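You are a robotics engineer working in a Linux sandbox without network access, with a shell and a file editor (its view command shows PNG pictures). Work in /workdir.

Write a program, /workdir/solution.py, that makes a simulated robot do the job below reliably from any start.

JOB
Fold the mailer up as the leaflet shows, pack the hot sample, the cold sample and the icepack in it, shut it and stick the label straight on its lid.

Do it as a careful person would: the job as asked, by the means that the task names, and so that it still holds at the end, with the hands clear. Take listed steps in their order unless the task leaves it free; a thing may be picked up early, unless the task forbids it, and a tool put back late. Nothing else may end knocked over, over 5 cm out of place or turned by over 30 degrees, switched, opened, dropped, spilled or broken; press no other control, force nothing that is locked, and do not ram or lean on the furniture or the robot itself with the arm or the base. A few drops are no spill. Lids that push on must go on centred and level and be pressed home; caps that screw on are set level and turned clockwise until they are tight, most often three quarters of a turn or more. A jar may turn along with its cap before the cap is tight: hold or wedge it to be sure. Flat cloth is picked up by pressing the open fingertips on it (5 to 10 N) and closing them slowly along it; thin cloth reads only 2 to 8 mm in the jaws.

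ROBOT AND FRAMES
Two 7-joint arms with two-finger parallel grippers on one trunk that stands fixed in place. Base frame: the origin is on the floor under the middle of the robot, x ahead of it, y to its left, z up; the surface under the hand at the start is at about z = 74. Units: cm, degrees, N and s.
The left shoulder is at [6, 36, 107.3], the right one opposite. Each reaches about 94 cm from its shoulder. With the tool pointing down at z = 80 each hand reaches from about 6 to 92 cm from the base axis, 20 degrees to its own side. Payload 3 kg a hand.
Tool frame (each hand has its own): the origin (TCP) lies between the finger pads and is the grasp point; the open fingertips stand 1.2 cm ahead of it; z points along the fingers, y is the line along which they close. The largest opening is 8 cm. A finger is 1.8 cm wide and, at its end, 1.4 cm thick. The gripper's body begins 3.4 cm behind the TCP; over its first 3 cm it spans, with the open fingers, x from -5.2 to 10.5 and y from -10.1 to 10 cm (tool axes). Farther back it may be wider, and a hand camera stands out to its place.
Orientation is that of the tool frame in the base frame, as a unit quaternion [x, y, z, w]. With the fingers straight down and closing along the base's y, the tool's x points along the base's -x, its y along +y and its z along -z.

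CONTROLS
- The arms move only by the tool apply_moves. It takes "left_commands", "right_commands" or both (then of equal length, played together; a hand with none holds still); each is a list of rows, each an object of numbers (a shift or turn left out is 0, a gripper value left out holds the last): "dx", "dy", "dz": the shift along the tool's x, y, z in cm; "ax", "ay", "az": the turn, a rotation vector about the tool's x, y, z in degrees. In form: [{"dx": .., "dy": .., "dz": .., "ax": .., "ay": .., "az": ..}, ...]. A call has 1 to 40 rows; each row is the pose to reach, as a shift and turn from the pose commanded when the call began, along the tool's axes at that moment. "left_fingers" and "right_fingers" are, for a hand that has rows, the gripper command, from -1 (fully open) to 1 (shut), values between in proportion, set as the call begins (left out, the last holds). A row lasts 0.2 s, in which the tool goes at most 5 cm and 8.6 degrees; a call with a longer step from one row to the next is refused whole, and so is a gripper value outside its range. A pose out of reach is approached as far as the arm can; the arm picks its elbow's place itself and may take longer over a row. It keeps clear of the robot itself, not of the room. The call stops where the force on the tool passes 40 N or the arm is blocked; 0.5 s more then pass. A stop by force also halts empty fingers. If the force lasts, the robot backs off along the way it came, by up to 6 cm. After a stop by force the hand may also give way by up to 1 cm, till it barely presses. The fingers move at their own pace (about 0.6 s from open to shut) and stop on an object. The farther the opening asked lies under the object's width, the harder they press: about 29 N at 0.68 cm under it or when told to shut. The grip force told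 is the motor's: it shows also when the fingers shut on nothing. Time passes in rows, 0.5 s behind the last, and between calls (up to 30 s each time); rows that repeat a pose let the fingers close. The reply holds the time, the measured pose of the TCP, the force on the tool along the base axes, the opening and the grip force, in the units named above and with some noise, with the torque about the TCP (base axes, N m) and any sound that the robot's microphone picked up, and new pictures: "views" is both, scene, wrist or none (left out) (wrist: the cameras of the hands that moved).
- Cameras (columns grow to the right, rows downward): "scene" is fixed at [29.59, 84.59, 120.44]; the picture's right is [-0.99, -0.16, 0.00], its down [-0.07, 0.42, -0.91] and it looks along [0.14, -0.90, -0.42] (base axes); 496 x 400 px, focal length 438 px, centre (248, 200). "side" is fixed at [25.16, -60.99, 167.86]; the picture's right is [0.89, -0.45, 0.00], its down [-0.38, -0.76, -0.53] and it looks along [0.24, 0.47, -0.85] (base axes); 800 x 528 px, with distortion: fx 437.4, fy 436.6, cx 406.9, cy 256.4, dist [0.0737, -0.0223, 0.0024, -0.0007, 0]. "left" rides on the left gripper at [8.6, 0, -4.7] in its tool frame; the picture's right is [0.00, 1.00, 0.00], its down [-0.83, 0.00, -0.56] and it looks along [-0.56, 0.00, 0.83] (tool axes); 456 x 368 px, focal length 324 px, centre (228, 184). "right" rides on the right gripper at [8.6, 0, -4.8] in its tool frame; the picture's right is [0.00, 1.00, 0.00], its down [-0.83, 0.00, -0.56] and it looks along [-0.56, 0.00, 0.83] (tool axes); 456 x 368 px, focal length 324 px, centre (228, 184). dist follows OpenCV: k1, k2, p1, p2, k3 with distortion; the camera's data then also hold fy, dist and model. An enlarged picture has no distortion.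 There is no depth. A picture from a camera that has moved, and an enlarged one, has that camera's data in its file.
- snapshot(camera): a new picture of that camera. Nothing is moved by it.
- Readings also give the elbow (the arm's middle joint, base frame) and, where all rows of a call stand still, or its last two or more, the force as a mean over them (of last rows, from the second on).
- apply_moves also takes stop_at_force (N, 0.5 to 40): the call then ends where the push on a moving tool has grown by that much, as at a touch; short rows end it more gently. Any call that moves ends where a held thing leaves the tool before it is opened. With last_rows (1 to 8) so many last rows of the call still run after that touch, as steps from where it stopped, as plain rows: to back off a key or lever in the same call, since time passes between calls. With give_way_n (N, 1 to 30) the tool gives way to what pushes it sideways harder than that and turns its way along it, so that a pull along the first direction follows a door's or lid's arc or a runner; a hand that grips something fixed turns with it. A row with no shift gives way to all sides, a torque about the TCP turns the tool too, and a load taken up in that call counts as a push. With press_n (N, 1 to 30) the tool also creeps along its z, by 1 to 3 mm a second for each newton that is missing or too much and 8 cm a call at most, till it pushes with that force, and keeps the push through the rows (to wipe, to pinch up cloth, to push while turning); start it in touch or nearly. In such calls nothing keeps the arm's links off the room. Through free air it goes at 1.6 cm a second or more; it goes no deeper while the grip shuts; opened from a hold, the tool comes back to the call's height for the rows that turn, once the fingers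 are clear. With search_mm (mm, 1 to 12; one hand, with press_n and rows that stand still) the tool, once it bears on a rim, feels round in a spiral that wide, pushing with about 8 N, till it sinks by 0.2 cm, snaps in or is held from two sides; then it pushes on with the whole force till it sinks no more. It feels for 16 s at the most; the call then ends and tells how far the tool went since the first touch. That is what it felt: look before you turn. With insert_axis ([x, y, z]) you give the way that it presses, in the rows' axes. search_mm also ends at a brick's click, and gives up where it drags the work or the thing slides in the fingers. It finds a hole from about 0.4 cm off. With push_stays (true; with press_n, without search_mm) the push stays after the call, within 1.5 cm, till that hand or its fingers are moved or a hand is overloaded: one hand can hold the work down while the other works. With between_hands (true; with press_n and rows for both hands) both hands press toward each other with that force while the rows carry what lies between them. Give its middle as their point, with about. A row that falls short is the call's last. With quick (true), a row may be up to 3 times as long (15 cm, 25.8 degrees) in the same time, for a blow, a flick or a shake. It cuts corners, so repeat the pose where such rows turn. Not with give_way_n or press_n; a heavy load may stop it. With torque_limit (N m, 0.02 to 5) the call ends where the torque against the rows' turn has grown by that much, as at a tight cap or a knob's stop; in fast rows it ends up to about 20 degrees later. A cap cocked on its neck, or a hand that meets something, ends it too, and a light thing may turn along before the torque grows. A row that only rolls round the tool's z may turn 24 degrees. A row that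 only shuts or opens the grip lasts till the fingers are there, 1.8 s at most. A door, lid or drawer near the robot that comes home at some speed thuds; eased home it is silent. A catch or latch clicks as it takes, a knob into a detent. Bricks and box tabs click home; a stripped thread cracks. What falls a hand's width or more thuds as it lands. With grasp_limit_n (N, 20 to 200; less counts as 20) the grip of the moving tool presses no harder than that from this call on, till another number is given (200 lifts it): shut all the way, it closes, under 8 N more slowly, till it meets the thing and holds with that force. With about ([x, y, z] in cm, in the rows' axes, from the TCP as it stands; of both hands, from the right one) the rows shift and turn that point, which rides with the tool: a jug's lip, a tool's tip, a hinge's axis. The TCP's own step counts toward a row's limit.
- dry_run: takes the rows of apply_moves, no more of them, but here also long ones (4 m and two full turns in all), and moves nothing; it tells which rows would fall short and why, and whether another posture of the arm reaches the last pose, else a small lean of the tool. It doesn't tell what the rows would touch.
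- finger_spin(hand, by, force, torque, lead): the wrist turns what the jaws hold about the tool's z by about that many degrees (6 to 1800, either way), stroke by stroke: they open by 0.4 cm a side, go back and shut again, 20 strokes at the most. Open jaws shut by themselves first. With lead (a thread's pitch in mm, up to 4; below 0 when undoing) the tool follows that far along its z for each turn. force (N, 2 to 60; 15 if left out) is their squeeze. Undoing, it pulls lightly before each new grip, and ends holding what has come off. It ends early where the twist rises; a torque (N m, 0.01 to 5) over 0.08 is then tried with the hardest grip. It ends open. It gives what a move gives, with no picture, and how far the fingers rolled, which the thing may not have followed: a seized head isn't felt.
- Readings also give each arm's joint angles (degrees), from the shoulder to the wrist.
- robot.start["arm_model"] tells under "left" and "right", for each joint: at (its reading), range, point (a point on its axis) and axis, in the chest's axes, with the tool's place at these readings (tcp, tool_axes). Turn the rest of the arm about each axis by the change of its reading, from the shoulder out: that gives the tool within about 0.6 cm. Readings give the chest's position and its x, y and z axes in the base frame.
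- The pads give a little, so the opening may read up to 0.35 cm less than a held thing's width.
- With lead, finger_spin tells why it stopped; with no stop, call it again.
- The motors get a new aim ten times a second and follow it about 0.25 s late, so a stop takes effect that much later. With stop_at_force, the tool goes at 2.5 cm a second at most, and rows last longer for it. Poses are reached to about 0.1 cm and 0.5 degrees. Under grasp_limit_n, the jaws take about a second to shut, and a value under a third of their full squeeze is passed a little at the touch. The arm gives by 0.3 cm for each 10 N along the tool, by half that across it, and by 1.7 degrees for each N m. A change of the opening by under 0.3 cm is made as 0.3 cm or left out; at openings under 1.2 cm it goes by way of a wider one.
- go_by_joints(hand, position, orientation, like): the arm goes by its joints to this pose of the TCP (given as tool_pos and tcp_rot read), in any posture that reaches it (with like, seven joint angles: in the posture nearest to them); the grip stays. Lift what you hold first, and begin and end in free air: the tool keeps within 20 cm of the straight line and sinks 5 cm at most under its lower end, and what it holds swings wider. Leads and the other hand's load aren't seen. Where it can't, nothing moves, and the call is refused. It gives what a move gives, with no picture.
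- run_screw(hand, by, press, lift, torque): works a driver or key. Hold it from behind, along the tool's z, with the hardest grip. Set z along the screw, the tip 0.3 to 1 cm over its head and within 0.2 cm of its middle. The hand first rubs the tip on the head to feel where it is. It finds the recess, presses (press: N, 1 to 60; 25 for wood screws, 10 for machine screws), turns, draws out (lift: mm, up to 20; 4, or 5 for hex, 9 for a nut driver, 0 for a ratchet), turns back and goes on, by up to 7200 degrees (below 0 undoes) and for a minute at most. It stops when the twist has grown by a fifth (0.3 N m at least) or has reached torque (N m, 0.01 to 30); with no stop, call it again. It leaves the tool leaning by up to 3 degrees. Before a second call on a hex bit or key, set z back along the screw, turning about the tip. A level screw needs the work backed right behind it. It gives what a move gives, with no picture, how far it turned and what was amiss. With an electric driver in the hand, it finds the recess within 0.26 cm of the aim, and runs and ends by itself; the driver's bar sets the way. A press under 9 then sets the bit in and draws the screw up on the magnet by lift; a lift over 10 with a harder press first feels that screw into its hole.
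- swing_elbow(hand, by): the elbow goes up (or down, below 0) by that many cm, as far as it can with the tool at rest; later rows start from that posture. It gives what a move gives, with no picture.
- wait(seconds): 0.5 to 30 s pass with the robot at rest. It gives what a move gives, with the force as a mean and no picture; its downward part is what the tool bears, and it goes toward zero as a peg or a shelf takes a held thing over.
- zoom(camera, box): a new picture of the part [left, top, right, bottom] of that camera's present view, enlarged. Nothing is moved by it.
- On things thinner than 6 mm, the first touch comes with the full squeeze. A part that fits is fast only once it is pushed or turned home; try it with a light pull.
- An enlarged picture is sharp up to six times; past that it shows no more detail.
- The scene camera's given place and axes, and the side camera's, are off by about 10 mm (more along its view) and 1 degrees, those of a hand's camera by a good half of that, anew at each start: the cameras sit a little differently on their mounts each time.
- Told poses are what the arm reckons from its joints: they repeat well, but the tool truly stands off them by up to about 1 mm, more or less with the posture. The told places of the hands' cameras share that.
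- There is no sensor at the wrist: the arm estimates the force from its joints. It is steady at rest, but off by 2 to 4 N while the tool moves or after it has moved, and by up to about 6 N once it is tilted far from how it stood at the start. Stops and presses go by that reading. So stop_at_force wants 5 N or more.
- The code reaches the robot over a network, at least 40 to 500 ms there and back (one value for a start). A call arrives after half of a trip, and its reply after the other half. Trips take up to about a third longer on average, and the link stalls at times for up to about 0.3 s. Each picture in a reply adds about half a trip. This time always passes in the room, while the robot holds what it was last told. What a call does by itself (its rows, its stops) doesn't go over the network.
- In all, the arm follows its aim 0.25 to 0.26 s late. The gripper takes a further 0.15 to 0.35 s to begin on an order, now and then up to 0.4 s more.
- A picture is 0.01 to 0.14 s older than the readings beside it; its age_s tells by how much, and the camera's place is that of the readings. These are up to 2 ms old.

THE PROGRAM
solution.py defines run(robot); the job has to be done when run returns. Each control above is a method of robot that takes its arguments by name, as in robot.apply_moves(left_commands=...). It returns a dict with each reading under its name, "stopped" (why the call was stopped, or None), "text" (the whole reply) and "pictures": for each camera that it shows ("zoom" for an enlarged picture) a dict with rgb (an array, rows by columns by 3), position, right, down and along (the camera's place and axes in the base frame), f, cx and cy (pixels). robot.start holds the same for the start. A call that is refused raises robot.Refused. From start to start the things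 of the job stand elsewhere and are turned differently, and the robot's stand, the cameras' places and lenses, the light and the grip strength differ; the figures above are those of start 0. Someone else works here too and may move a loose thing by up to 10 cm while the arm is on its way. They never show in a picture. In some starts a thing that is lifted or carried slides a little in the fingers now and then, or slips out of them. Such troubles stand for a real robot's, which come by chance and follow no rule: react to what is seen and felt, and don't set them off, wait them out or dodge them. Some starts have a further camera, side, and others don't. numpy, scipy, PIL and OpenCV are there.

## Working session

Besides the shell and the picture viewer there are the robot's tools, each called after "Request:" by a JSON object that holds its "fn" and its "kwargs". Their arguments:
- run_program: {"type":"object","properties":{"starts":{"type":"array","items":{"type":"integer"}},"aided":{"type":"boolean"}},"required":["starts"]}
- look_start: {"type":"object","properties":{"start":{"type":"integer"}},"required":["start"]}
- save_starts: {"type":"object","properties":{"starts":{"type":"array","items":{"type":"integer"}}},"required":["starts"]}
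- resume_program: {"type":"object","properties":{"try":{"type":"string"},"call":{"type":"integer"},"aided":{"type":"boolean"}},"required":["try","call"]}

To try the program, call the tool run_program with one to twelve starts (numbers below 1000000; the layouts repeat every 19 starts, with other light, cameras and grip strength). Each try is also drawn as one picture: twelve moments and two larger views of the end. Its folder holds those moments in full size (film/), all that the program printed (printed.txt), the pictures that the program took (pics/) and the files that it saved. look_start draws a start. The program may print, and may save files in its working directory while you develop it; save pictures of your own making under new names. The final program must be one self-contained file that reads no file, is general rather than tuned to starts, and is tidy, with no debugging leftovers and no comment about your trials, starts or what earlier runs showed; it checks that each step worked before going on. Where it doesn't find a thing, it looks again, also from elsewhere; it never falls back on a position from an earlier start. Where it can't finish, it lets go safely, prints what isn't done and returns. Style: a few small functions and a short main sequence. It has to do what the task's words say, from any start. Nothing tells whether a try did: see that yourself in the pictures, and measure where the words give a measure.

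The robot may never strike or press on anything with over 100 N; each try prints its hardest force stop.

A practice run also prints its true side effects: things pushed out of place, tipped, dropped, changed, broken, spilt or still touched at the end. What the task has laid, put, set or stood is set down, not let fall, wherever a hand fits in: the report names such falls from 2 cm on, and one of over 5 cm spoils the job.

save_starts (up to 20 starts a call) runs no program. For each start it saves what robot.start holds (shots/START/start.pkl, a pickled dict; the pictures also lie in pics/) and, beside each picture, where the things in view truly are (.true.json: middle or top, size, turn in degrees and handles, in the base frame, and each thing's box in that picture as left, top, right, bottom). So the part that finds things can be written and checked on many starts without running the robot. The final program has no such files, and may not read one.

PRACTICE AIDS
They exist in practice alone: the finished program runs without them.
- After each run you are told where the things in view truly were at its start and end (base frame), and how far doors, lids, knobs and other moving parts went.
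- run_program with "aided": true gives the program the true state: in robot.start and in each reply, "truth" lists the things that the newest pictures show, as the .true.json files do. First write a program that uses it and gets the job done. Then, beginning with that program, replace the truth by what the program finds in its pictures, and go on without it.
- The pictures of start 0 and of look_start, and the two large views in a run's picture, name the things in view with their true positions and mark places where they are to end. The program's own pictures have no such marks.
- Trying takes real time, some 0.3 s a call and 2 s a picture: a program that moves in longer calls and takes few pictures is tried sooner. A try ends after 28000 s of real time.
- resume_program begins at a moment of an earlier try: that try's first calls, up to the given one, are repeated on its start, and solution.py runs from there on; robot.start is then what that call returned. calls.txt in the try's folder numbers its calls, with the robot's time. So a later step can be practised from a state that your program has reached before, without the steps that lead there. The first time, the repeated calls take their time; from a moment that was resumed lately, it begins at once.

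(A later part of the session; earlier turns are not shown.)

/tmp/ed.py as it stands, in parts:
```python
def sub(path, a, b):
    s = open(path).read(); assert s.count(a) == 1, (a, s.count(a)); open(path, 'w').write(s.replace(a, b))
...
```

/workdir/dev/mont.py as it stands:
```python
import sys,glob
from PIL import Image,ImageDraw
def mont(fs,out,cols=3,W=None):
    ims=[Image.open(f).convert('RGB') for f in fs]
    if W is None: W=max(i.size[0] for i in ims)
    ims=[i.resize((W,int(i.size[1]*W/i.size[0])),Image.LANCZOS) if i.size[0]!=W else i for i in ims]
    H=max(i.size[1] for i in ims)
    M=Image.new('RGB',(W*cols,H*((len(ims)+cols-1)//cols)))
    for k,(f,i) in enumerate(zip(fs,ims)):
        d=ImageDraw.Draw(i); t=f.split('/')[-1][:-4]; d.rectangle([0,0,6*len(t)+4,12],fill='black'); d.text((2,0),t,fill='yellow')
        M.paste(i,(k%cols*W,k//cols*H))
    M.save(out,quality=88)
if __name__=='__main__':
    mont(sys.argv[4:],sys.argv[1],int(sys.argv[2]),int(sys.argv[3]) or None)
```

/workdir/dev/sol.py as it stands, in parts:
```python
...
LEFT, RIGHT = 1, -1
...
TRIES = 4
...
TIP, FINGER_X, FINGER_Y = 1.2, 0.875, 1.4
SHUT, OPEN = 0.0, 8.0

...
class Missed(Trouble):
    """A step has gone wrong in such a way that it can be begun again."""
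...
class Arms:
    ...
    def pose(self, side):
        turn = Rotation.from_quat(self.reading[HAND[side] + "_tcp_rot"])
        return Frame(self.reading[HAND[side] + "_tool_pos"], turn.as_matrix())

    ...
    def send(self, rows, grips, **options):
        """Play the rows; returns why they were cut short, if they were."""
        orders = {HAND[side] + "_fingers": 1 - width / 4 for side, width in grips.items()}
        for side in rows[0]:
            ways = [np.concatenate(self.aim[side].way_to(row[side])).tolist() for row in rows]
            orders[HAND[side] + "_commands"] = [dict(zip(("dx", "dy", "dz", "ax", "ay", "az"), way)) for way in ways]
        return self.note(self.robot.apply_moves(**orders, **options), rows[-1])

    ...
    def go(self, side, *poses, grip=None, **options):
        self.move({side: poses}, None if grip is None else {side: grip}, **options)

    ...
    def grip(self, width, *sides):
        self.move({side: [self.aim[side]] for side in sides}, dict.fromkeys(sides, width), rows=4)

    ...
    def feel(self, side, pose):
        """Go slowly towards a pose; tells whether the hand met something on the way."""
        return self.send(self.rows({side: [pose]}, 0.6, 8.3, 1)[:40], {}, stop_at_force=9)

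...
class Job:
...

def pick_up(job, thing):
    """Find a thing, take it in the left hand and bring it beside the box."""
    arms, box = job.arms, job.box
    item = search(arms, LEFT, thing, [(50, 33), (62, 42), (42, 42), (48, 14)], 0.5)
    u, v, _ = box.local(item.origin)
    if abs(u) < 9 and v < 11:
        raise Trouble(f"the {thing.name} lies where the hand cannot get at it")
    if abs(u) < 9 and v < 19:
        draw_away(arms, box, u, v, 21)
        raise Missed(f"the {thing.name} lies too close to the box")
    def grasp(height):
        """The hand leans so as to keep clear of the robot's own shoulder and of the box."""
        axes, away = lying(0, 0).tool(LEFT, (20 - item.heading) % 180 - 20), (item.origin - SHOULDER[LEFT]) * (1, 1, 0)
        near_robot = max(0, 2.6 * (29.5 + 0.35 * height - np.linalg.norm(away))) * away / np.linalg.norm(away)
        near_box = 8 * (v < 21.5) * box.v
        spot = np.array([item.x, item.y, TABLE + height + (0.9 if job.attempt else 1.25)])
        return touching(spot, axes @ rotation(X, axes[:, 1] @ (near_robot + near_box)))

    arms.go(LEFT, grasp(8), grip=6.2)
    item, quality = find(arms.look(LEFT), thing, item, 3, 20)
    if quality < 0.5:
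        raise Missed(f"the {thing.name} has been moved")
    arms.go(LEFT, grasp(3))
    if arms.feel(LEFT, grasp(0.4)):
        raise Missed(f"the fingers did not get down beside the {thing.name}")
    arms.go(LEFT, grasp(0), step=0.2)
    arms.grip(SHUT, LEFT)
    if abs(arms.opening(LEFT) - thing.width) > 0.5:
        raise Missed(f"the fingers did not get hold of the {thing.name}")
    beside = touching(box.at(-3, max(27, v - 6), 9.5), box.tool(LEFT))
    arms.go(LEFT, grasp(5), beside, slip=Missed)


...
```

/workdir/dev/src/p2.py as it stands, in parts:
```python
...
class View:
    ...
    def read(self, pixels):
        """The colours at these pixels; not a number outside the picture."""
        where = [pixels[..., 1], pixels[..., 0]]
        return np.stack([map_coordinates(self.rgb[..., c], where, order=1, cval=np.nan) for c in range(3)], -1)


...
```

View /tmp/m.jpg

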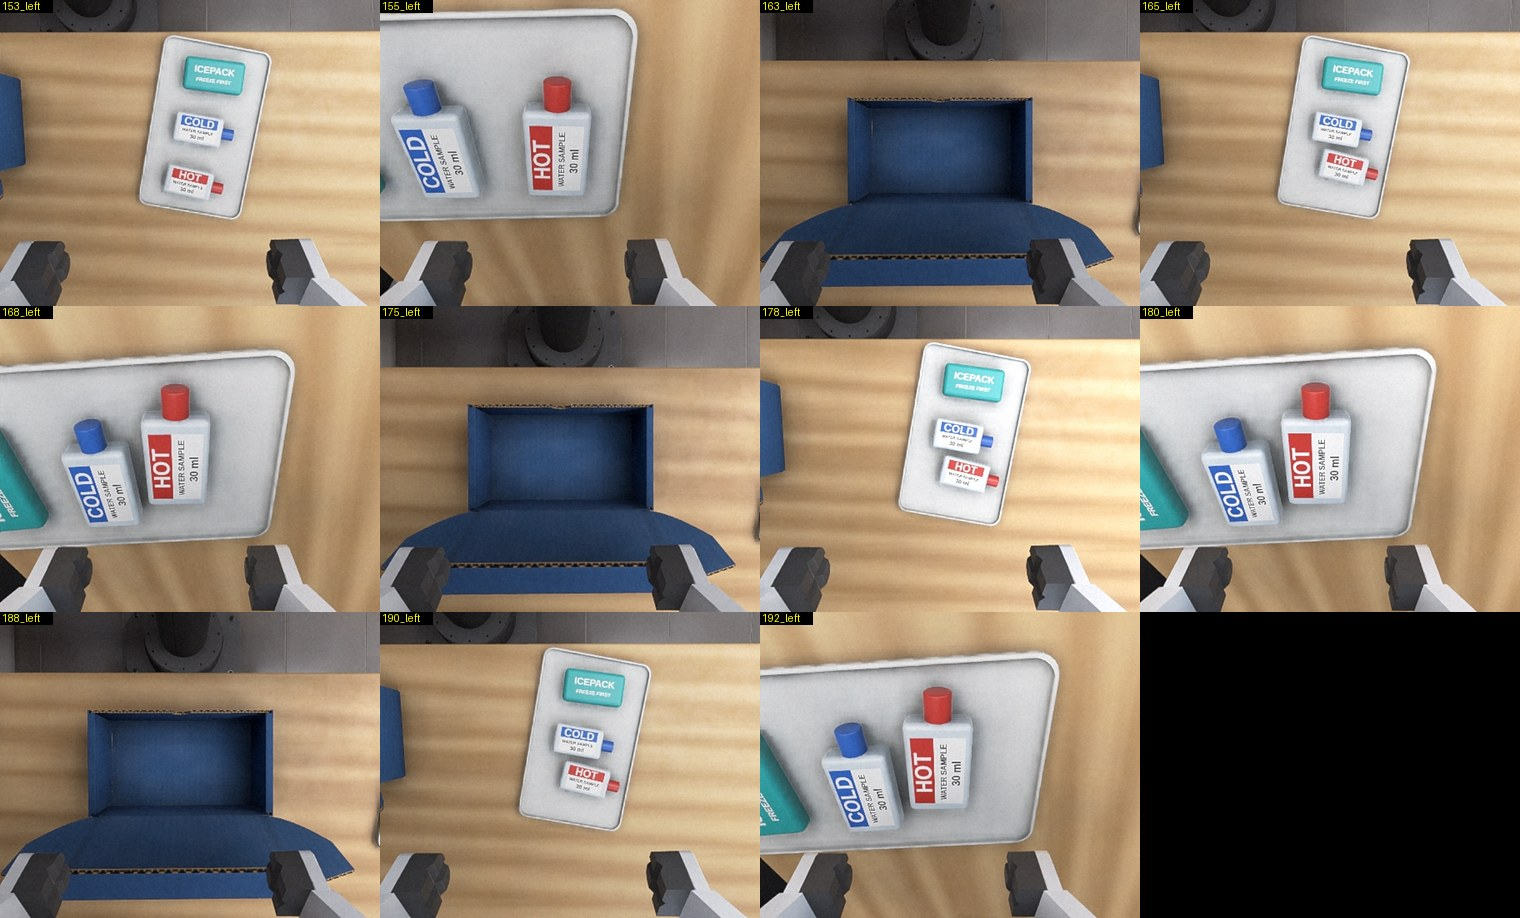

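```bash
cd /workdir; sed -n 160,230p runs/113_start41/calls.txt | cut -c1-200 | paste - - - ; cat dev/src/p3.py; grep -n "HOT\|COLD\|ICEPACK\|class Thing" -A1 dev/src/p2.py
```

```text
160 341.8 s apply_moves	161 344.5 s apply_moves	162 346.5 s apply_moves
# ------------------------------------------------------------------------------------------------- room on the table

HAND_PLAN = np.array([(-5.2, -2), (-5.2, 2), (-3, 10.2), (3, 10.2), (11, 2), (11, -2), (3, -10.2), (-3, -10.2)])
YAWS = np.arange(85, -66, -10)
NOTCH = (13.3, 14.35)
SHOVING_PLAN = mirrored([(-12.2, 13), (-10.4, 15.5), (-6, 16), (-5.4, 23.5), (5.4, 23.5), (6, 16), (14.6, 16.2),
                         (21.1, 14.6), (23.5, 9.2), (29.4, 8.3)])


class Room:
    """The table's near edge, and how far each spot on the table is from what stands there besides the mailer."""
    CELL, CORNER = 0.25, np.array([5, -60])

    def __init__(self, views, blank):
        xs, ys = np.arange(self.CORNER[0], 100, self.CELL), np.arange(self.CORNER[1], 60, self.CELL)
        bare = votes(views, wood, grid(xs, ys, TABLE))
        rise = np.convolve(bare[xs < 45][:, abs(ys) < 35].mean(1), [0.25] * 4 + [-0.25] * 4, "valid")
        if rise.max() < 0.6:
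            raise Missed("the table's edge was not seen")
        self.edge = xs[rise.argmax() + 4]
        taken = np.uint8((bare == -1) & (xs > self.edge + 1)[:, None])
        cv2.fillPoly(taken, [np.int32((blank.spread(BLANK)[:, :2] - self.CORNER)[:, ::-1] / self.CELL + 0.5)], 0)
        taken = cv2.morphologyEx(taken, cv2.MORPH_OPEN, np.ones((9, 9)))
        self.free = self.CELL * (distance_transform_edt(1 - taken) - distance_transform_edt(taken))

    def crowding(self, places, outline, margin=1.5):
        """For places (x, y, heading): by how much the outline there comes nearer to other things than the margin."""
        u, v = np.vstack([outline, along(outline, 1.0)[0]]).T
        x, y, heading = np.moveaxis(np.asarray(places, float), -1, 0)[..., None]
        cos, sin = ray(heading)
        cells = np.array([x + cos * u - sin * v - self.CORNER[0], y + sin * u + cos * v - self.CORNER[1]]) / self.CELL
        return (margin - map_coordinates(self.free, cells, order=1, mode="nearest").min(-1)).clip(0)

    def station(self, outline, xs, closest, start=None):
        """A place square to the robot where the outline has room, also on the way from start.

        The nearer its x comes to the closest that the arms can work at, the nearer it keeps to the robot's middle.
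        """
        places = np.array([(x, y, 0) for x in xs for y in np.arange(-12, 8, 0.5) if abs(y) < 3 + 2 * (x - closest)])
        cost = self.crowding(places, outline) ** 2 + 0.04 * abs(places[:, 1]) + 0.04 * abs(places[:, 0] - xs[0])
        if start:
            cost += self.crowding((places + (start.x, start.y, 0)) / 2, outline, 0.5) ** 2
        return lying(*places[cost.argmin()])

    def hand_crowding(self, side, routes):
        """For each of the yaws and routes: how crowded, at worst, a hand is that stands in the blank's notch."""
        x, y, heading = np.moveaxis(routes, -1, 0)
        dx, dy = NOTCH[0] * ray(heading) + side * NOTCH[1] * ray(heading + 90)
        places = np.stack(np.broadcast_arrays(x + dx, y + dy, 180 - side * YAWS[:, None, None]), -1)
        return self.crowding(places, HAND_PLAN, 3).max(-1) - 0.002 * YAWS[:, None]

    def route(self, start, goal):
        """A way with one bend that keeps the flat blank off other things, and the yaws of the hands that lead it.

        The fingers have play in its notches, so they run a little ahead of it sideways.
        """
        start, goal = np.array(start), np.array(goal)
        bends = np.array([(start + goal) / 2 + (dx, dy, turn * (goal - start)[2]) for dx in range(-8, 9, 2)
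                          for dy in range(-12, 11, 2) for turn in (-0.5, -0.25, 0, 0.25, 0.5)])
        bends = bends[bends[:, 0] > self.edge + 7.5]
        routes = np.hstack([np.linspace(*leg, 9, axis=1) for leg in ((start, bends), (bends, goal))])
        lengths = sum(np.linalg.norm((bends - end) * (1, 1, 0.3), axis=1) for end in (start, goal))
        crowded = self.crowding(routes, SHOVING_PLAN, 2.5)
        routes[..., 1] += np.clip(0.2 * (goal - start)[1], -1.4, 1.4)
        hands = {side: self.hand_crowding(side, routes) for side in HAND}
        best = ((crowded ** 2).sum(1) + hands[RIGHT].min(0).clip(0) ** 2 + 0.2 * lengths).argmin()
        return [lying(*place) for place in routes[best]], {side: YAWS[hands[side][:, best].argmin()] for side in HAND}


class Job:
    """What the steps share."""

    def __init__(self, robot):
        self.arms, self.attempt = Arms(robot), 0
        self.room = self.box = self.camera_side = None
        self.filled = []


41:class Thing:
42-    """What is known of a thing beforehand: coloured patches on its top, the height of that top, and its width."""
--
55:HOT = Thing("hot sample", red, BAND_AND_CAP, TABLE + 2.05, 4.0)
56:COLD = Thing("cold sample", blue, BAND_AND_CAP, TABLE + 2.05, 4.0)
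57:ICEPACK = Thing("icepack", teal, [rectangle(-4.1, 4.1, -2.2, 2.2)], TABLE + 1.6, 4.4)
58-LABEL = Thing("label", white, [rectangle(-5, 5, -3, 3)], TABLE + 7.5)
```

```bash
cd /workdir; ls runs/113_start44/pics | grep png | tail -14; tail -45 runs/113_start44/calls.txt | paste - - -; cat runs/113_start44/printed.txt; cat dev/harness.py; cat dev/mk2.sh; cat dev/x3.py
```

```text
198_right.png
204_left.png
206_left.png
207_right.png
253_left.png
254_left.png
256_right.png
258_right.png
267_right.png
270_left.png
289_left.png
290_right.png
291_left.png
292_right.png
208 421.6 s apply_moves	209 423.4 s apply_moves	210 425.5 s apply_moves
211 428.3 s apply_moves	212 430.2 s go_by_joints	213 433.8 s go_by_joints
214 433.9 s snapshot	215 434.2 s snapshot	216 435.7 s apply_moves
217 435.9 s snapshot	218 439.8 s apply_moves	219 439.9 s snapshot
220 441.3 s apply_moves	221 443.2 s apply_moves	222 445.1 s apply_moves
223 446.9 s apply_moves	224 448.8 s apply_moves	225 452.1 s apply_moves
226 453.8 s apply_moves	227 453.9 s snapshot	228 455.8 s apply_moves
229 463.4 s apply_moves	230 463.6 s snapshot	231 467.2 s apply_moves
232 471.8 s apply_moves	233 474.2 s apply_moves	234 475.9 s apply_moves
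235 476.9 s apply_moves	236 478.0 s apply_moves	237 479.5 s apply_moves
238 480.8 s apply_moves	239 485.1 s go_by_joints	240 487.1 s apply_moves
241 489.5 s apply_moves	242 491.0 s apply_moves	243 493.4 s apply_moves
244 494.9 s apply_moves	245 497.5 s apply_moves	246 499.8 s apply_moves
247 500.0 s snapshot	248 500.2 s snapshot	249 500.5 s snapshot
250 500.8 s snapshot	251 503.0 s apply_moves	252 504.8 s apply_moves
Could not press the label on: the label does not lie straight on the lid. Not done: press the label on.


# ======================= development harness =======================
import pickle, glob, sys, os, traceback
np.set_printoptions(precision=2, suppress=True, linewidth=200)
LOG = []; TRUTH = {}; SAVED = []
SH = {'front wall': 'F', 'back wall': 'B', 'lid': 'lid', 'tuck flap': 'tuck'}
def short(n):
    n = n[7:]
    if n in SH: return SH[n]
    w = n.split()
    return w[0][0].upper() + {'front ear': 'fe', 'back ear': 'be', 'outer wall': 'ow', 'wall top': 'wt', 'inner wall': 'iw', 'lid wing': 'wing'}[' '.join(w[1:])]
def say(*a):
    with open('log.txt', 'a') as f: print(*a, file=f)
def caller():
    f = sys._getframe(2); names = []
    while f:
        n = f.f_code.co_name
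        if n not in ('send', 'move', 'go', 'both', 'grip', 'do', 'run', 'wrapped', 'call', 'step', '<lambda>', '<listcomp>', 'look') and f.f_globals is globals(): names.append(f'{n}:{f.f_lineno}')
        f = f.f_back
    return ' '.join(names[:2])
def folds(things, hide=()):
    return ' '.join(f"{short(n)}={t['now']:.0f}" for n, t in sorted(things.items()) if 'now' in t and n.startswith('mailer ') and abs(t['now']) > 1.5 and short(n) not in hide)
def boxerr(job):
    t = TRUTH.get('mailer')
    if not t or job.box is None: return ''
    b = tipped(job.box) if t['tilt'] > 45 else job.box
    return f"box{(np.array(t['centre']) - b.origin).round(1)} {(t['yaw'] + 90 - job.box.heading + 180) % 360 - 180:.1f} tilt{t['tilt']}"
class Spy:
    def __init__(s, robot):
        s.robot, s.n, s.job = robot, 0, None; s.start, s.Refused = robot.start, robot.Refused
    def __getattr__(s, name):
        def call(**k):
            who = caller()
            if name == 'apply_moves' and who.split(':')[0] in WATCH: k['views'] = 'wrist'
            try: r = getattr(s.robot, name)(**k); s.n += 1
            except s.Refused as e: say('REFUSED', who, e); raise
            T = {t['name']: t for t in r.get('truth') or []}; TRUTH.update(T)
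            if name != 'snapshot':
                odd = [l[:260] for l in r['text'].split('\n') if l and not l.startswith(('time_s', 'left_', 'right_', 'chest', 'stops so', 'left joints', 'right joints', 'head pan', 'hardest press')) and 'png' not in l and 'hardest press' not in l and 'head pan' not in l]
                hands = [h for h in HAND.values() if h + '_commands' in k or k.get('hand') == h]
                say(f"  {s.n} t={r['time_s']} {who}", *[f"{h[0].upper()}{'*' * (h in hands)} F{np.round(r[h + '_wrist_force']).astype(int).tolist()} o{r[h + '_opening']}/{r[h + '_gripper_force']:.0f}" + (f" q{np.round(r[h + '_joint angles']).astype(int).tolist()} e{r[h + '_elbow'][1]:.0f}" if h in hands else '') for h in HAND.values()], folds(T), boxerr(s.job) if 'mailer' in T else '', (f"LAB{np.round(T['label']['centre'], 1).tolist()}/{T['label']['yaw']}/{T['label']['tilt']}" if 'label' in T and '_label' in who else ''), '!!' + str(odd) if odd else '')
            return r
        return call
WATCH = ('pinch', 'lock_flap', 'swing_flap_over', 'fold_back_ear', 'fold_front_ear', 'tuck_in', 'crease_tuck', 'bring_lid_forward', 'peel_label', 'stick_label')
def spy_on(name, report):
    f = globals()[name]
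    def wrapped(*a, **k):
        r = f(*a, **k); report(r, *a, **k); return r
    globals()[name] = wrapped
def off(f, t, add=0, per=360):
    return f"err{np.array([f.x - t['centre'][0], f.y - t['centre'][1], (f.heading - t['yaw'] - add + per / 2) % per - per / 2]).round(2)}" if t else ''
spy_on('fit_edge', lambda r, *a, **k: say('   fit', np.array([r[0].x, r[0].y, r[0].heading]), round(r[1], 2), off(r[0], TRUTH.get('mailer'), 90)))
spy_on('find', lambda r, v, th, *a, **k: say('   find', th.name, np.array([r[0].x, r[0].y, r[0].heading]), round(float(r[1]), 2), off(r[0], TRUTH.get(th.name), 90 * (th in (MAILER, LABEL)), 180)))
spy_on('newly_filled', lambda r, job: say('   filled', r, list(map(float, job.filled))))
def pack_state(job, k, t):
    a = job.arms
    return dict(k=k, t=t, pos={s: a.pose(s).origin for s in HAND}, aim={s: (f.origin, f.axes) for s, f in a.aim.items()}, mount=a.mount, gain=a.gain, cs=job.camera_side, box=(job.box.origin, job.box.axes), edge=job.room.edge, filled=job.filled)
def overview(job):
    T = {}
    for c in ('scene', 'side'):
        if c in CAMS: T.update({t['name']: t for t in job.arms.robot.snapshot(camera=c).get('truth') or []})
    return T
def run(robot):
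    global CAMS
    spy = Spy(robot); job = spy.job = Job(spy); first = 0; CAMS = ['scene']
    try: robot.snapshot(camera='side'); CAMS.append('side'); spy.n += 1
    except robot.Refused: pass
    if robot.start['time_s'] > 0:
        for f in sorted(glob.glob('/workdir/runs/*/steps.pkl')):
            free, states = pickle.load(open(f, 'rb'))
            for S in states:
                if abs(S['t'] - robot.start['time_s']) < 3 and all(np.linalg.norm(S['pos'][s] - job.arms.pose(s).origin) < 0.1 for s in HAND):
                    first, src = S['k'], f; job.box = Frame(*S['box']); job.arms.aim = {s: Frame(*v) for s, v in S['aim'].items()}; job.arms.mount = S['mount']; job.arms.gain = S['gain']; job.camera_side = S['cs']; job.filled = S.get('filled', [])
                    job.room = Room.__new__(Room); job.room.free, job.room.edge = free, S['edge']
        say('resumed', first, src)
    for k, (name, step) in list(enumerate(STEPS))[first:LAST]:
        def wrapped(job):
            try: return step(job)
            except Missed as e: say('MISSED', name, e); print('missed', name, e); raise
        failed = None
        try: do(job, wrapped)
        except Exception as e:
            failed = e; say('FAILED', name, repr(e), '' if isinstance(e, Trouble) else traceback.format_exc()); print('FAILED', name, repr(e)[:150])
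        n = spy.n
        if job.room and not failed:
            SAVED.append(pack_state(job, k + 1, job.arms.reading['time_s'])); pickle.dump((np.float32(job.room.free), SAVED), open('steps.pkl', 'wb'))
        T = overview(job)
        say(f"STEP {k} {name} call={n} t={job.arms.reading['time_s']}", boxerr(job) if 'mailer' in T else '', folds(T),
            *[f"{n[:3]}{job.box.local(np.array(T[n]['centre'])).round(1)}/{T[n]['yaw'] - job.box.heading:.0f}/{T[n]['tilt']}" for n in ('hot sample', 'cold sample', 'icepack', 'label') if n in T and job.box and np.linalg.norm(job.box.local(np.array(T[n]['centre']))) < 15],
            (job.room.edge, round(job.box.x, 1), round(job.box.y, 1)) if job.room else '')
        if failed: return job.arms.withdraw()
LAST = 99
#!/bin/bash
# mk2.sh [h] [extra...]: build solution.py, with the harness if the first argument is h
cd /workdir; cat dev/src/p1.py dev/src/p2.py dev/src/p3.py dev/src/p4.py > dev/sol.py
if [ "$1" = h ]; then shift; cat dev/sol.py dev/harness.py "$@" > solution.py; else cp dev/sol.py solution.py; fi
python3 -m py_compile solution.py

LAST = 2
WATCH = ()
```

```bash
cd /workdir; cat dev/src/p2.py
```

```text
# ------------------------------------------------------------------------------------------------------------ vision

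def excess(rgb, more, less):
    return (rgb[..., more] - rgb[..., less]) / (rgb.sum(-1) + 30)


def wood(rgb):
    return excess(rgb, 0, 2) > 0.06


def balance(rgb):
    """Gains that take out a camera's colour cast, from a picture that mostly shows the wooden table."""
    tint = np.median(rgb[wood(rgb)], 0)
    return np.float32((1.21, 1.025, 0.765)) * tint.mean() / tint


def card(rgb):
    return excess(rgb, 2, 0) > 0.12


def red(rgb):
    return excess(rgb, 0, 1) > 0.12


def blue(rgb):
    return excess(rgb, 2, 1) > np.where(rgb[..., 2] > 110, 0.04, 0.15)


def teal(rgb):
    return (excess(rgb, 1, 0) > 0.09) & (excess(rgb, 2, 1) < 0.05)


def white(rgb):
    return (abs(excess(rgb, 2, 0)) < 0.06) & (rgb.min(-1) > 120)


def unlike_card(rgb):
    return excess(rgb, 2, 1) < 0.07


class Thing:
    """What is known of a thing beforehand: coloured patches on its top, the height of that top, and its width."""

    def __init__(self, name, colour, patches, top, width=None):
        self.name, self.colour, self.patches, self.top, self.width = name, colour, patches, top, width


BLANK = mirrored([(-12.2, 1.05), (-12.2, 9.98), (-12, 9.98), (-11.8, 13), (-10.38, 15.5), (-6.03, 15.42),
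                  (-6.03, 16.62), (-5.65, 16.62), (-5.33, 23.48), (5.33, 23.48), (5.65, 16.62), (6.03, 16.62),
                  (6.03, 15.42), (10.38, 15.5), (11.8, 13), (12, 9.98), (12.35, 9.2), (12.97, 10.98), (14.12, 12.36),
                  (15.58, 13.54), (17.3, 14.6), (21.12, 14.6), (23.02, 9.2), (23.75, 9.2), (23.75, 8.75),
                  (27.63, 8.75), (28.76, 8.1), (29.35, 6.96)])
BAND_AND_CAP = [rectangle(-3.35, 1.65, 0.25, 1.6), rectangle(2.4, 4.0, -0.8, 0.8)]
MAILER = Thing("mailer", card, [BLANK], TABLE + CARD)
HOT = Thing("hot sample", red, BAND_AND_CAP, TABLE + 2.05, 4.0)
COLD = Thing("cold sample", blue, BAND_AND_CAP, TABLE + 2.05, 4.0)
ICEPACK = Thing("icepack", teal, [rectangle(-4.1, 4.1, -2.2, 2.2)], TABLE + 1.6, 4.4)
LABEL = Thing("label", white, [rectangle(-5, 5, -3, 3)], TABLE + 7.5)


class View:
    """A hand camera's picture, with the correction (shift and turn) of that camera's mount."""

    def __init__(self, picture, gain, mount):
        self.picture, self.mount = picture, mount
        self.rgb = gain * gaussian_filter(np.asarray(picture["rgb"], np.float32), (0.7, 0.7, 0))

    def camera(self):
        told = Frame(self.picture["position"], np.column_stack([self.picture[k] for k in ("right", "down", "along")]))
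        return Frame(told.at(*self.mount[:3]), told.axes @ rotation(self.mount[3:], 1))

    def project(self, points):
        seen = self.camera().local(points)
        centre = np.array([self.picture["cx"], self.picture["cy"]]) - 0.5
        return centre + self.picture["f"] * seen[..., :2] / np.maximum(seen[..., 2:], 0.01)

    def read(self, pixels):
        """The colours at these pixels; not a number outside the picture."""
        where = [pixels[..., 1], pixels[..., 0]]
        return np.stack([map_coordinates(self.rgb[..., c], where, order=1, cval=np.nan) for c in range(3)], -1)


def votes(views, colour, points):
    """For each point, from 1 where all views that show it see this colour there, to -1 where none does."""
    seen = np.array([view.read(view.project(points)) for view in views])
    shown = np.isfinite(seen[..., 0]).sum(0)
    return ((2 * colour(seen).sum(0) - shown) / np.maximum(shown, 1)).astype(np.float32)


def grid(xs, ys, z):
    return np.stack(np.broadcast_arrays(xs[:, None], ys[None, :], z), -1)


def stencil(patch, heading, cell, radius):
    """Weights that add up to 1/2 on the patch and to -1/2 on a rim around it."""
    corners = radius + lying(0, 0, heading).spread(patch)[:, 1::-1] / cell
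    inside = cv2.fillPoly(np.zeros((2 * radius + 1,) * 2, np.uint8), [np.int32(16 * corners)], 1, shift=4)
    rim = cv2.dilate(inside, np.ones((3, 3), np.uint8), iterations=radius // 10) - inside
    return (inside / inside.sum() - rim / rim.sum()).astype(np.float32) / 2


def find(views, thing, near, reach, turn=180.0, top=None):
    """Where a thing's patches fit the pictures best, and how well (1 is perfect)."""
    size = 1.2 * np.linalg.norm(np.vstack(thing.patches), axis=1).max()
    top = top or thing.top
    for radius, notch in ((30, 5), (100, 1)):
        cell = size / radius
        span = cell * np.arange(-(int(reach / cell) + radius), int(reach / cell) + radius + 1)
        seen, fits = votes(views, thing.colour, grid(near.x + span, near.y + span, top)), []
        seen = cv2.morphologyEx(seen, cv2.MORPH_CLOSE, np.ones((3, 3)), iterations=round(0.2 / cell))
        for heading in near.heading + notch * np.arange(-(turn // notch), turn // notch + 1):
            match = np.prod([cv2.matchTemplate(seen, stencil(patch, heading, cell, radius), cv2.TM_CCORR).clip(0)
                             for patch in thing.patches], 0) ** (1 / len(thing.patches))
            i, j = np.unravel_index(match.argmax(), match.shape)
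            fits.append((match[i, j], near.x + span[i + radius], near.y + span[j + radius], heading))
        quality, *place = max(fits)
        near, reach, turn = lying(*place, top), 3 * cell, notch
    return near, quality


def along(outline, gap=0.6):
    """Points along the edges of a closed outline that runs clockwise, and its outward normals there."""
    points, normals = [], []
    for a, b in zip(outline, np.roll(outline, -1, 0)):
        length = np.linalg.norm(b - a)
        for share in np.linspace(0.4 / length, 1 - 0.4 / length, int(length / gap) if length > 1.2 else 0):
            points.append(a + share * (b - a))
            normals.append((a[1] - b[1], b[0] - a[0]) / length)
    return np.array(points), np.array(normals)


def card_edges(view, points, normals, reach):
    """Where card gives way to wood near these points: which were found, their pixels, the normals in the picture."""
    pixels = view.project(points)
    tangent = view.project(points + 0.1 * np.cross(normals, UP)) - pixels
    across = tangent[:, ::-1] * (1, -1) / np.linalg.norm(tangent, axis=1)[:, None]
    across *= np.sign((across * (view.project(points + 0.1 * normals) - pixels)).sum(1))[:, None]
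    steps = np.arange(-reach - 3, reach + 3.01, 0.5)
    line = view.read(pixels[:, None] + steps[:, None] * across[:, None])
    tint = line[..., 2] - line[..., 0]
    drop = np.nan_to_num(tint[:, 4:-8] - tint[:, 8:-4]) * card(line[:, :-12]) * wood(line[:, 12:])
    best = drop.argmax(1).clip(1, drop.shape[1] - 2)
    before, peak, after = (drop[np.arange(len(best)), best + k] for k in (-1, 0, 1))
    found = (peak > 20) & (peak >= before) & (peak >= after)
    shift = steps[best + 6] + 0.25 * (before - after) / np.minimum(before - 2 * peak + after, -1e-6)
    return found, pixels + shift[:, None] * across, across


def silhouette(view, box, edge, height):
    """Points and normals of an edge as the camera sees it: the top of walls that face away, else their foot."""
    points, normals = box.spread(edge[0]), box.spread(edge[1]) - box.origin
    facing = ((view.camera().origin - points) * normals).sum(1) > 0
    return points + np.where(facing, CREASE, height)[:, None] * UP, normals


def fit_edge(views, box, edge, height, reaches, mounts=()):
    """Fit the mailer's place, and any given camera mounts, to its edge; also tells the least share that a view saw."""
    def placed(x):
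        for i, mount in enumerate(mounts):
            mount[:] = x[3 + 6 * i:9 + 6 * i]
        return [silhouette(view, lying(*x[:3]), edge, height) for view in views]

    def misfit(x):
        gaps = [((view.project(points) - pixels) * across).sum(1)[found]
                for view, (points, _), (found, pixels, across) in zip(views, placed(x), seen)]
        return np.concatenate(gaps + [1.2 * x[3:], 0.05 * (x[:3] - start[:3])])

    x = start = np.concatenate([(box.x, box.y, box.heading), *mounts])
    for reach in reaches:
        seen = [card_edges(view, *shape, reach) for view, shape in zip(views, placed(x))]
        x = least_squares(misfit, x, loss="cauchy", f_scale=0.15 * reach).x
    shown = [np.isfinite(view.read(view.project(points))[:, 0]).sum() for view, (points, _) in zip(views, placed(x))]
    return lying(*x[:3]), min(found.sum() / max(count, 10) for (found, _, _), count in zip(seen, shown))
```

```bash
cd /workdir; python3 dev/mont.py /tmp/m.jpg 4 400 runs/113_start44/pics/2[5-9]*.png; sed -n 212,260p runs/113_start44/calls.txt | paste - - - -; ls runs/113_start44/film
```

```text
212 430.2 s go_by_joints	213 433.8 s go_by_joints	214 433.9 s snapshot	215 434.2 s snapshot
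216 435.7 s apply_moves	217 435.9 s snapshot	218 439.8 s apply_moves	219 439.9 s snapshot
220 441.3 s apply_moves	221 443.2 s apply_moves	222 445.1 s apply_moves	223 446.9 s apply_moves
224 448.8 s apply_moves	225 452.1 s apply_moves	226 453.8 s apply_moves	227 453.9 s snapshot
228 455.8 s apply_moves	229 463.4 s apply_moves	230 463.6 s snapshot	231 467.2 s apply_moves
232 471.8 s apply_moves	233 474.2 s apply_moves	234 475.9 s apply_moves	235 476.9 s apply_moves
236 478.0 s apply_moves	237 479.5 s apply_moves	238 480.8 s apply_moves	239 485.1 s go_by_joints
240 487.1 s apply_moves	241 489.5 s apply_moves	242 491.0 s apply_moves	243 493.4 s apply_moves
244 494.9 s apply_moves	245 497.5 s apply_moves	246 499.8 s apply_moves	247 500.0 s snapshot
248 500.2 s snapshot	249 500.5 s snapshot	250 500.8 s snapshot	251 503.0 s apply_moves
252 504.8 s apply_moves			
00_0s.png
01_29s.png
02_55s.png
03_83s.png
04_106s.png
05_144s.png
06_171s.png
07_214s.png
08_271s.png
09_338s.png
10_425s.png
11_505s.png
```

View /tmp/m.jpg

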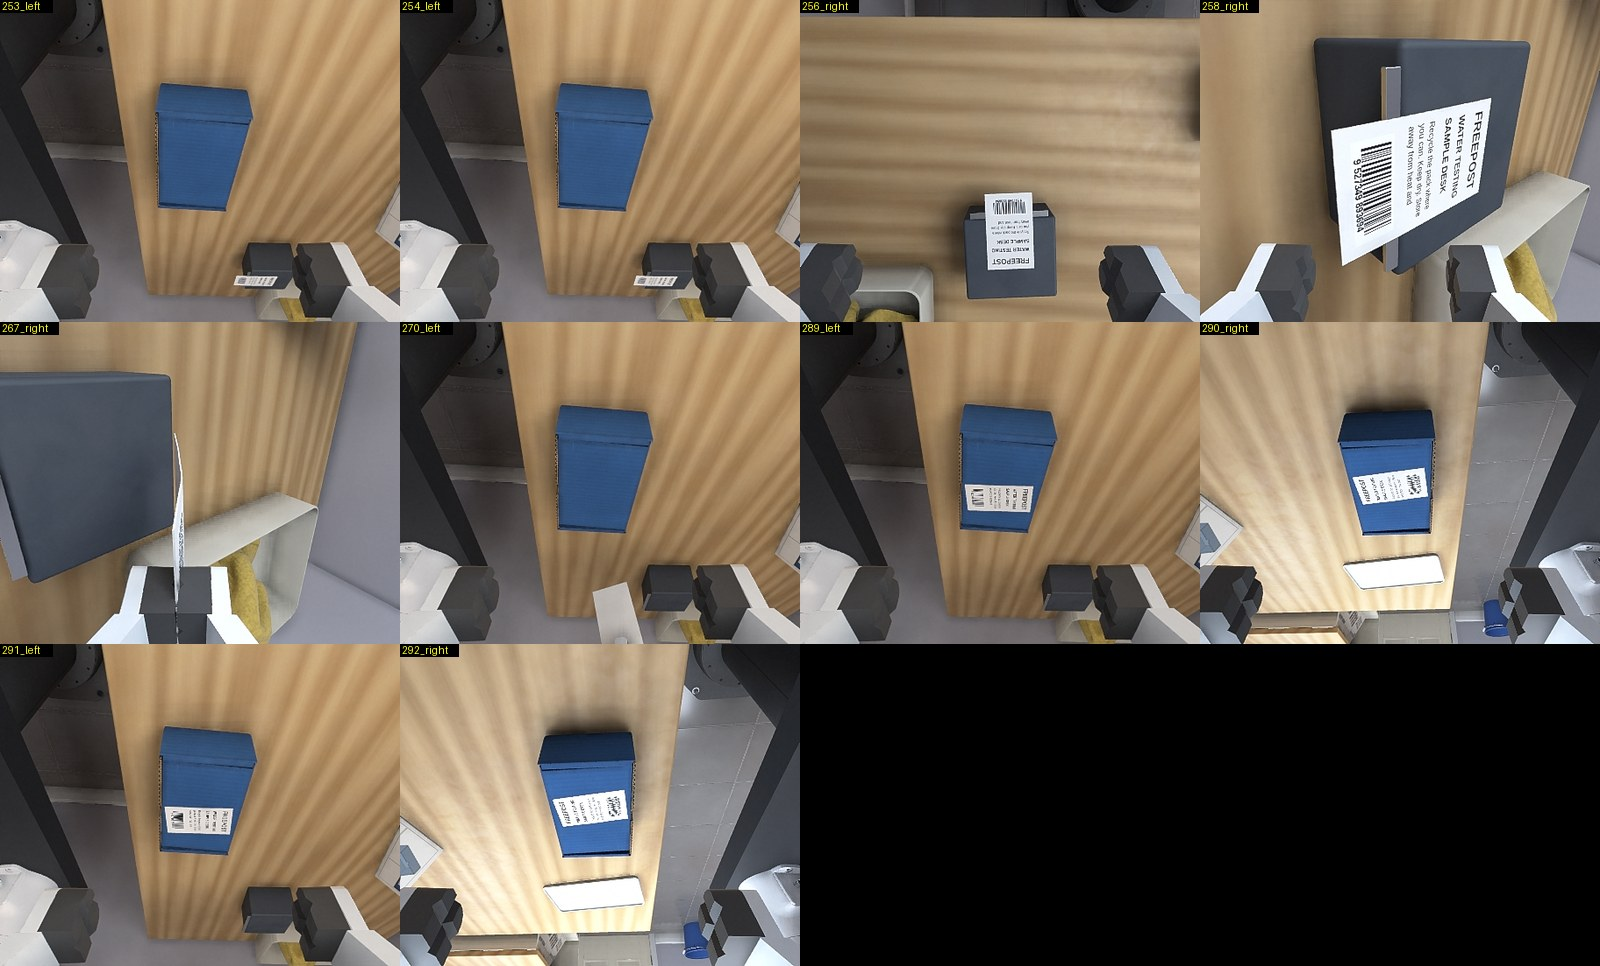

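```bash
cd /workdir; cat /tmp/ed.py; cat /tmp/g.sh /tmp/f.sh /tmp/sum.sh; for d in runs/11[0-2]_*; do echo $d $(grep "STEP 16" $d/log.txt | grep -o "lab.*") $(grep -c "force" $d/log.txt); done
```

```text
def sub(path, a, b):
    s = open(path).read(); assert s.count(a) == 1, (a, s.count(a)); open(path, 'w').write(s.replace(a, b))
p1, p2, p3, p4 = (f'/workdir/dev/src/p{i}.py' for i in (1, 2, 3, 4))
g() { cut -c1-460 | sed -E 's/ q\[[^]]*\] e-?[0-9]+//g; s/ t=[0-9.]+//; s/np.float64//g; s/\(the readings are.*//; s/; the commanded pose.*//; s/ (B=(89|9[01])|F=(89|90)|[LR][bf]e=(89|90)|[LR]iw=(88|89|9[0-9])|[LR]ow=90|[LR]wt=(8[0-9]|9[0-2])|tilt0)//g; s/^ *([0-9]+) ([a-z_]+:[0-9]+) [a-z_]+:[0-9]+/\1 \2/' | cut -c1-${1:-220}; }
f() { sed -n "/STEP $3 /,/STEP $4 /p" runs/$1_start$2/log.txt | cut -c1-420 | sed -E 's/ q\[[^]]*\] e-?[0-9]+//g; s/ t=[0-9.]+//; s/np.float64//g; s/\(the readings are.*//; s/ (B=(89|9[01])|F=(89|90)|[LR][bf]e=(89|90)|[LR]iw=9[0-9]|[LR]ow=90|[LR]wt=8[0-9])//g; s/^ *([0-9]+) ([a-z_]+:[0-9]+) [a-z_]+:[0-9]+/\1 \2/'; }
. /tmp/g.sh
s() { for d in $(ls -d runs/$1_start* | sort -V); do echo "== $d"; grep -E "MISSED|FAILED|REFUSED" $d/log.txt | cut -c1-200; grep "!!" $d/log.txt | grep -v "held thing\|click" | g 230; grep -E "STEP 10 " $d/log.txt | grep -oE "(hot|col|ice)\[[^]]*\]/[-0-9]*/[0-9]*" | tr '\n' ' '; grep "filled" $d/log.txt | grep -v newly | tail -1 | sed -E 's/.*\[([-0-9.]+),.*, ([-0-9.]+)\]/lanes \1..\2/'; grep STEP $d/log.txt | tail -1 | g 200; done; }
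runs/110_start18 0
runs/111_start19 label on call=281 t=501.9 B=91 F=89 Liw=96 Lwing=101 Low=90 Lwt=83 lid=92 Riw=95 Rwing=103 Row=90 Rwt=84 tuck=88 lab[-0.1 -1.8 6.4]/-91/2 (np.float64(23.5), np.float64(46.2), np.float64(0.7)) 0
runs/111_start20 label on call=286 t=549.9 box[-0.1 0. 0.1] -0.1 tilt0 B=91 F=89 Liw=97 Lwing=102 Low=90 Lwt=82 lid=91 Riw=96 Rwing=103 Row=90 Rwt=84 tuck=88 lab[-0.1 -2. 6.4]/-90/2 (np.float64(33.5), np.float64(46.9), np.float64(-2.0)) 0
runs/111_start21 label on call=283 t=649.6 B=91 F=89 Liw=96 Lwing=102 Low=90 Lwt=83 lid=92 Riw=96 Rwing=103 Row=90 Rwt=83 tuck=88 lab[ 0.6 -2.1 6.4]/-90/2 (np.float64(23.5), np.float64(46.3), np.float64(0.2)) 0
runs/111_start25 label on call=284 t=462.1 B=91 F=89 Liw=98 Lwing=101 Low=90 Lwt=82 lid=91 Riw=97 Rwing=103 Row=90 Rwt=82 tuck=88 lab[ 0.1 -1.7 6.4]/-90/2 (np.float64(33.5), np.float64(47.0), np.float64(0.1)) 0
runs/111_start26 0
runs/111_start27 label on call=282 t=575.1 B=91 F=89 Liw=96 Lwing=102 Low=90 Lwt=83 lid=91 Riw=96 Rwing=103 Row=90 Rwt=83 lab[-0.1 -2. 6.4]/-90/2 (np.float64(23.5), np.float64(46.3), np.float64(0.7)) 1
runs/111_start28 label on call=282 t=536.2 B=91 F=89 Liw=92 Lwing=102 Low=90 Lwt=87 lid=92 Riw=90 Rwing=103 Row=90 Rwt=89 tuck=88 lab[ 0.4 -1.9 6.4]/-89/2 (np.float64(23.5), np.float64(46.0), np.float64(0.6)) 1
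runs/111_start29 label on call=306 t=644.9 B=91 F=89 Liw=97 Lwing=102 Low=90 Lwt=82 lid=91 Riw=97 Rwing=103 Row=90 Rwt=82 tuck=88 lab[ 0. -2.1 6.4]/-91/2 (np.float64(28.5), np.float64(45.9), np.float64(0.7)) 0
runs/111_start30 label on call=284 t=512.1 B=91 F=89 Liw=96 Lwing=101 Low=90 Lwt=83 lid=91 Riw=96 Rwing=103 Row=90 Rwt=84 tuck=88 lab[-0.1 -1.9 6.4]/-90/2 (np.float64(33.5), np.float64(46.7), np.float64(0.2)) 0
runs/111_start31 label on call=288 t=526.4 B=91 F=89 Liw=98 Lwing=101 Low=90 Lwt=81 lid=92 Riw=95 Rwing=103 Row=90 Rwt=84 tuck=88 lab[-0.2 -1.9 6.4]/-90/2 (np.float64(33.5), np.float64(45.4), np.float64(-2.3)) 0
runs/111_start35 label on call=288 t=482.1 B=91 F=89 Liw=98 Lwing=101 Low=90 Lwt=82 lid=91 Riw=97 Rwing=103 Row=90 Rwt=82 tuck=88 lab[ 0.7 -2.1 6.4]/-90/2 (np.float64(23.5), np.float64(46.2), np.float64(0.3)) 0
runs/111_start37 label on call=340 t=590.8 B=91 F=89 Liw=96 Lwing=101 Low=90 Lwt=83 lid=92 Riw=92 Rwing=103 Row=90 Rwt=87 tuck=88 lab[-0.1 -1.9 6.4]/-91/2 (np.float64(33.5), np.float64(46.6), np.float64(0.5)) 1
runs/112_start20 0
runs/112_start21 0
runs/112_start26 1
runs/112_start29 0
runs/112_start31 0
runs/112_start4 0
```

```bash
cd /workdir; python3 - <<'E'
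exec(open('/tmp/ed.py').read())
sub(p4, '''    arms.go(LEFT, grasp(3))
    if arms.feel(LEFT, grasp(0.4)):
        raise Missed(f"the fingers did not get down beside the {thing.name}")
''', '''    arms.go(LEFT, grasp(3))
    if not reach_down(arms, grasp(0.4), TRIES * bool(job.attempt)):
        raise Missed(f"the fingers did not get down beside the {thing.name}")
''')
sub(p4, '''def pick_up(job, thing):
''', '''def reach_down(arms, pose, strokes):
    """Lower the open fingers round a thing. A finger that lands on its neighbour strokes that aside, so many times."""
    above = arms.aim[LEFT]
    while arms.feel(LEFT, pose):
        if not strokes:
            return False
        for width in (GRASP, OPEN):
            arms.send([{LEFT: arms.pose(LEFT)}] * 8, {LEFT: width}, press_n=6)
        arms.go(LEFT, above)
        arms.grip(GRASP, LEFT)
        strokes -= 1
    return True


def pick_up(job, thing):
''')
sub(p4, "grasp(8), grip=6.2)", "grasp(8), grip=GRASP)")
sub(p1, "SHUT, OPEN = 0.0, 8.0", "SHUT, GRASP, OPEN = 0.0, 6.2, 8.0")
E
cat > dev/x4.py <<'E'

WATCH = ('peel_label', 'stick_label', 'reach_down')
E
dev/mk2.sh h dev/x4.py
```

```text
(no output)
```

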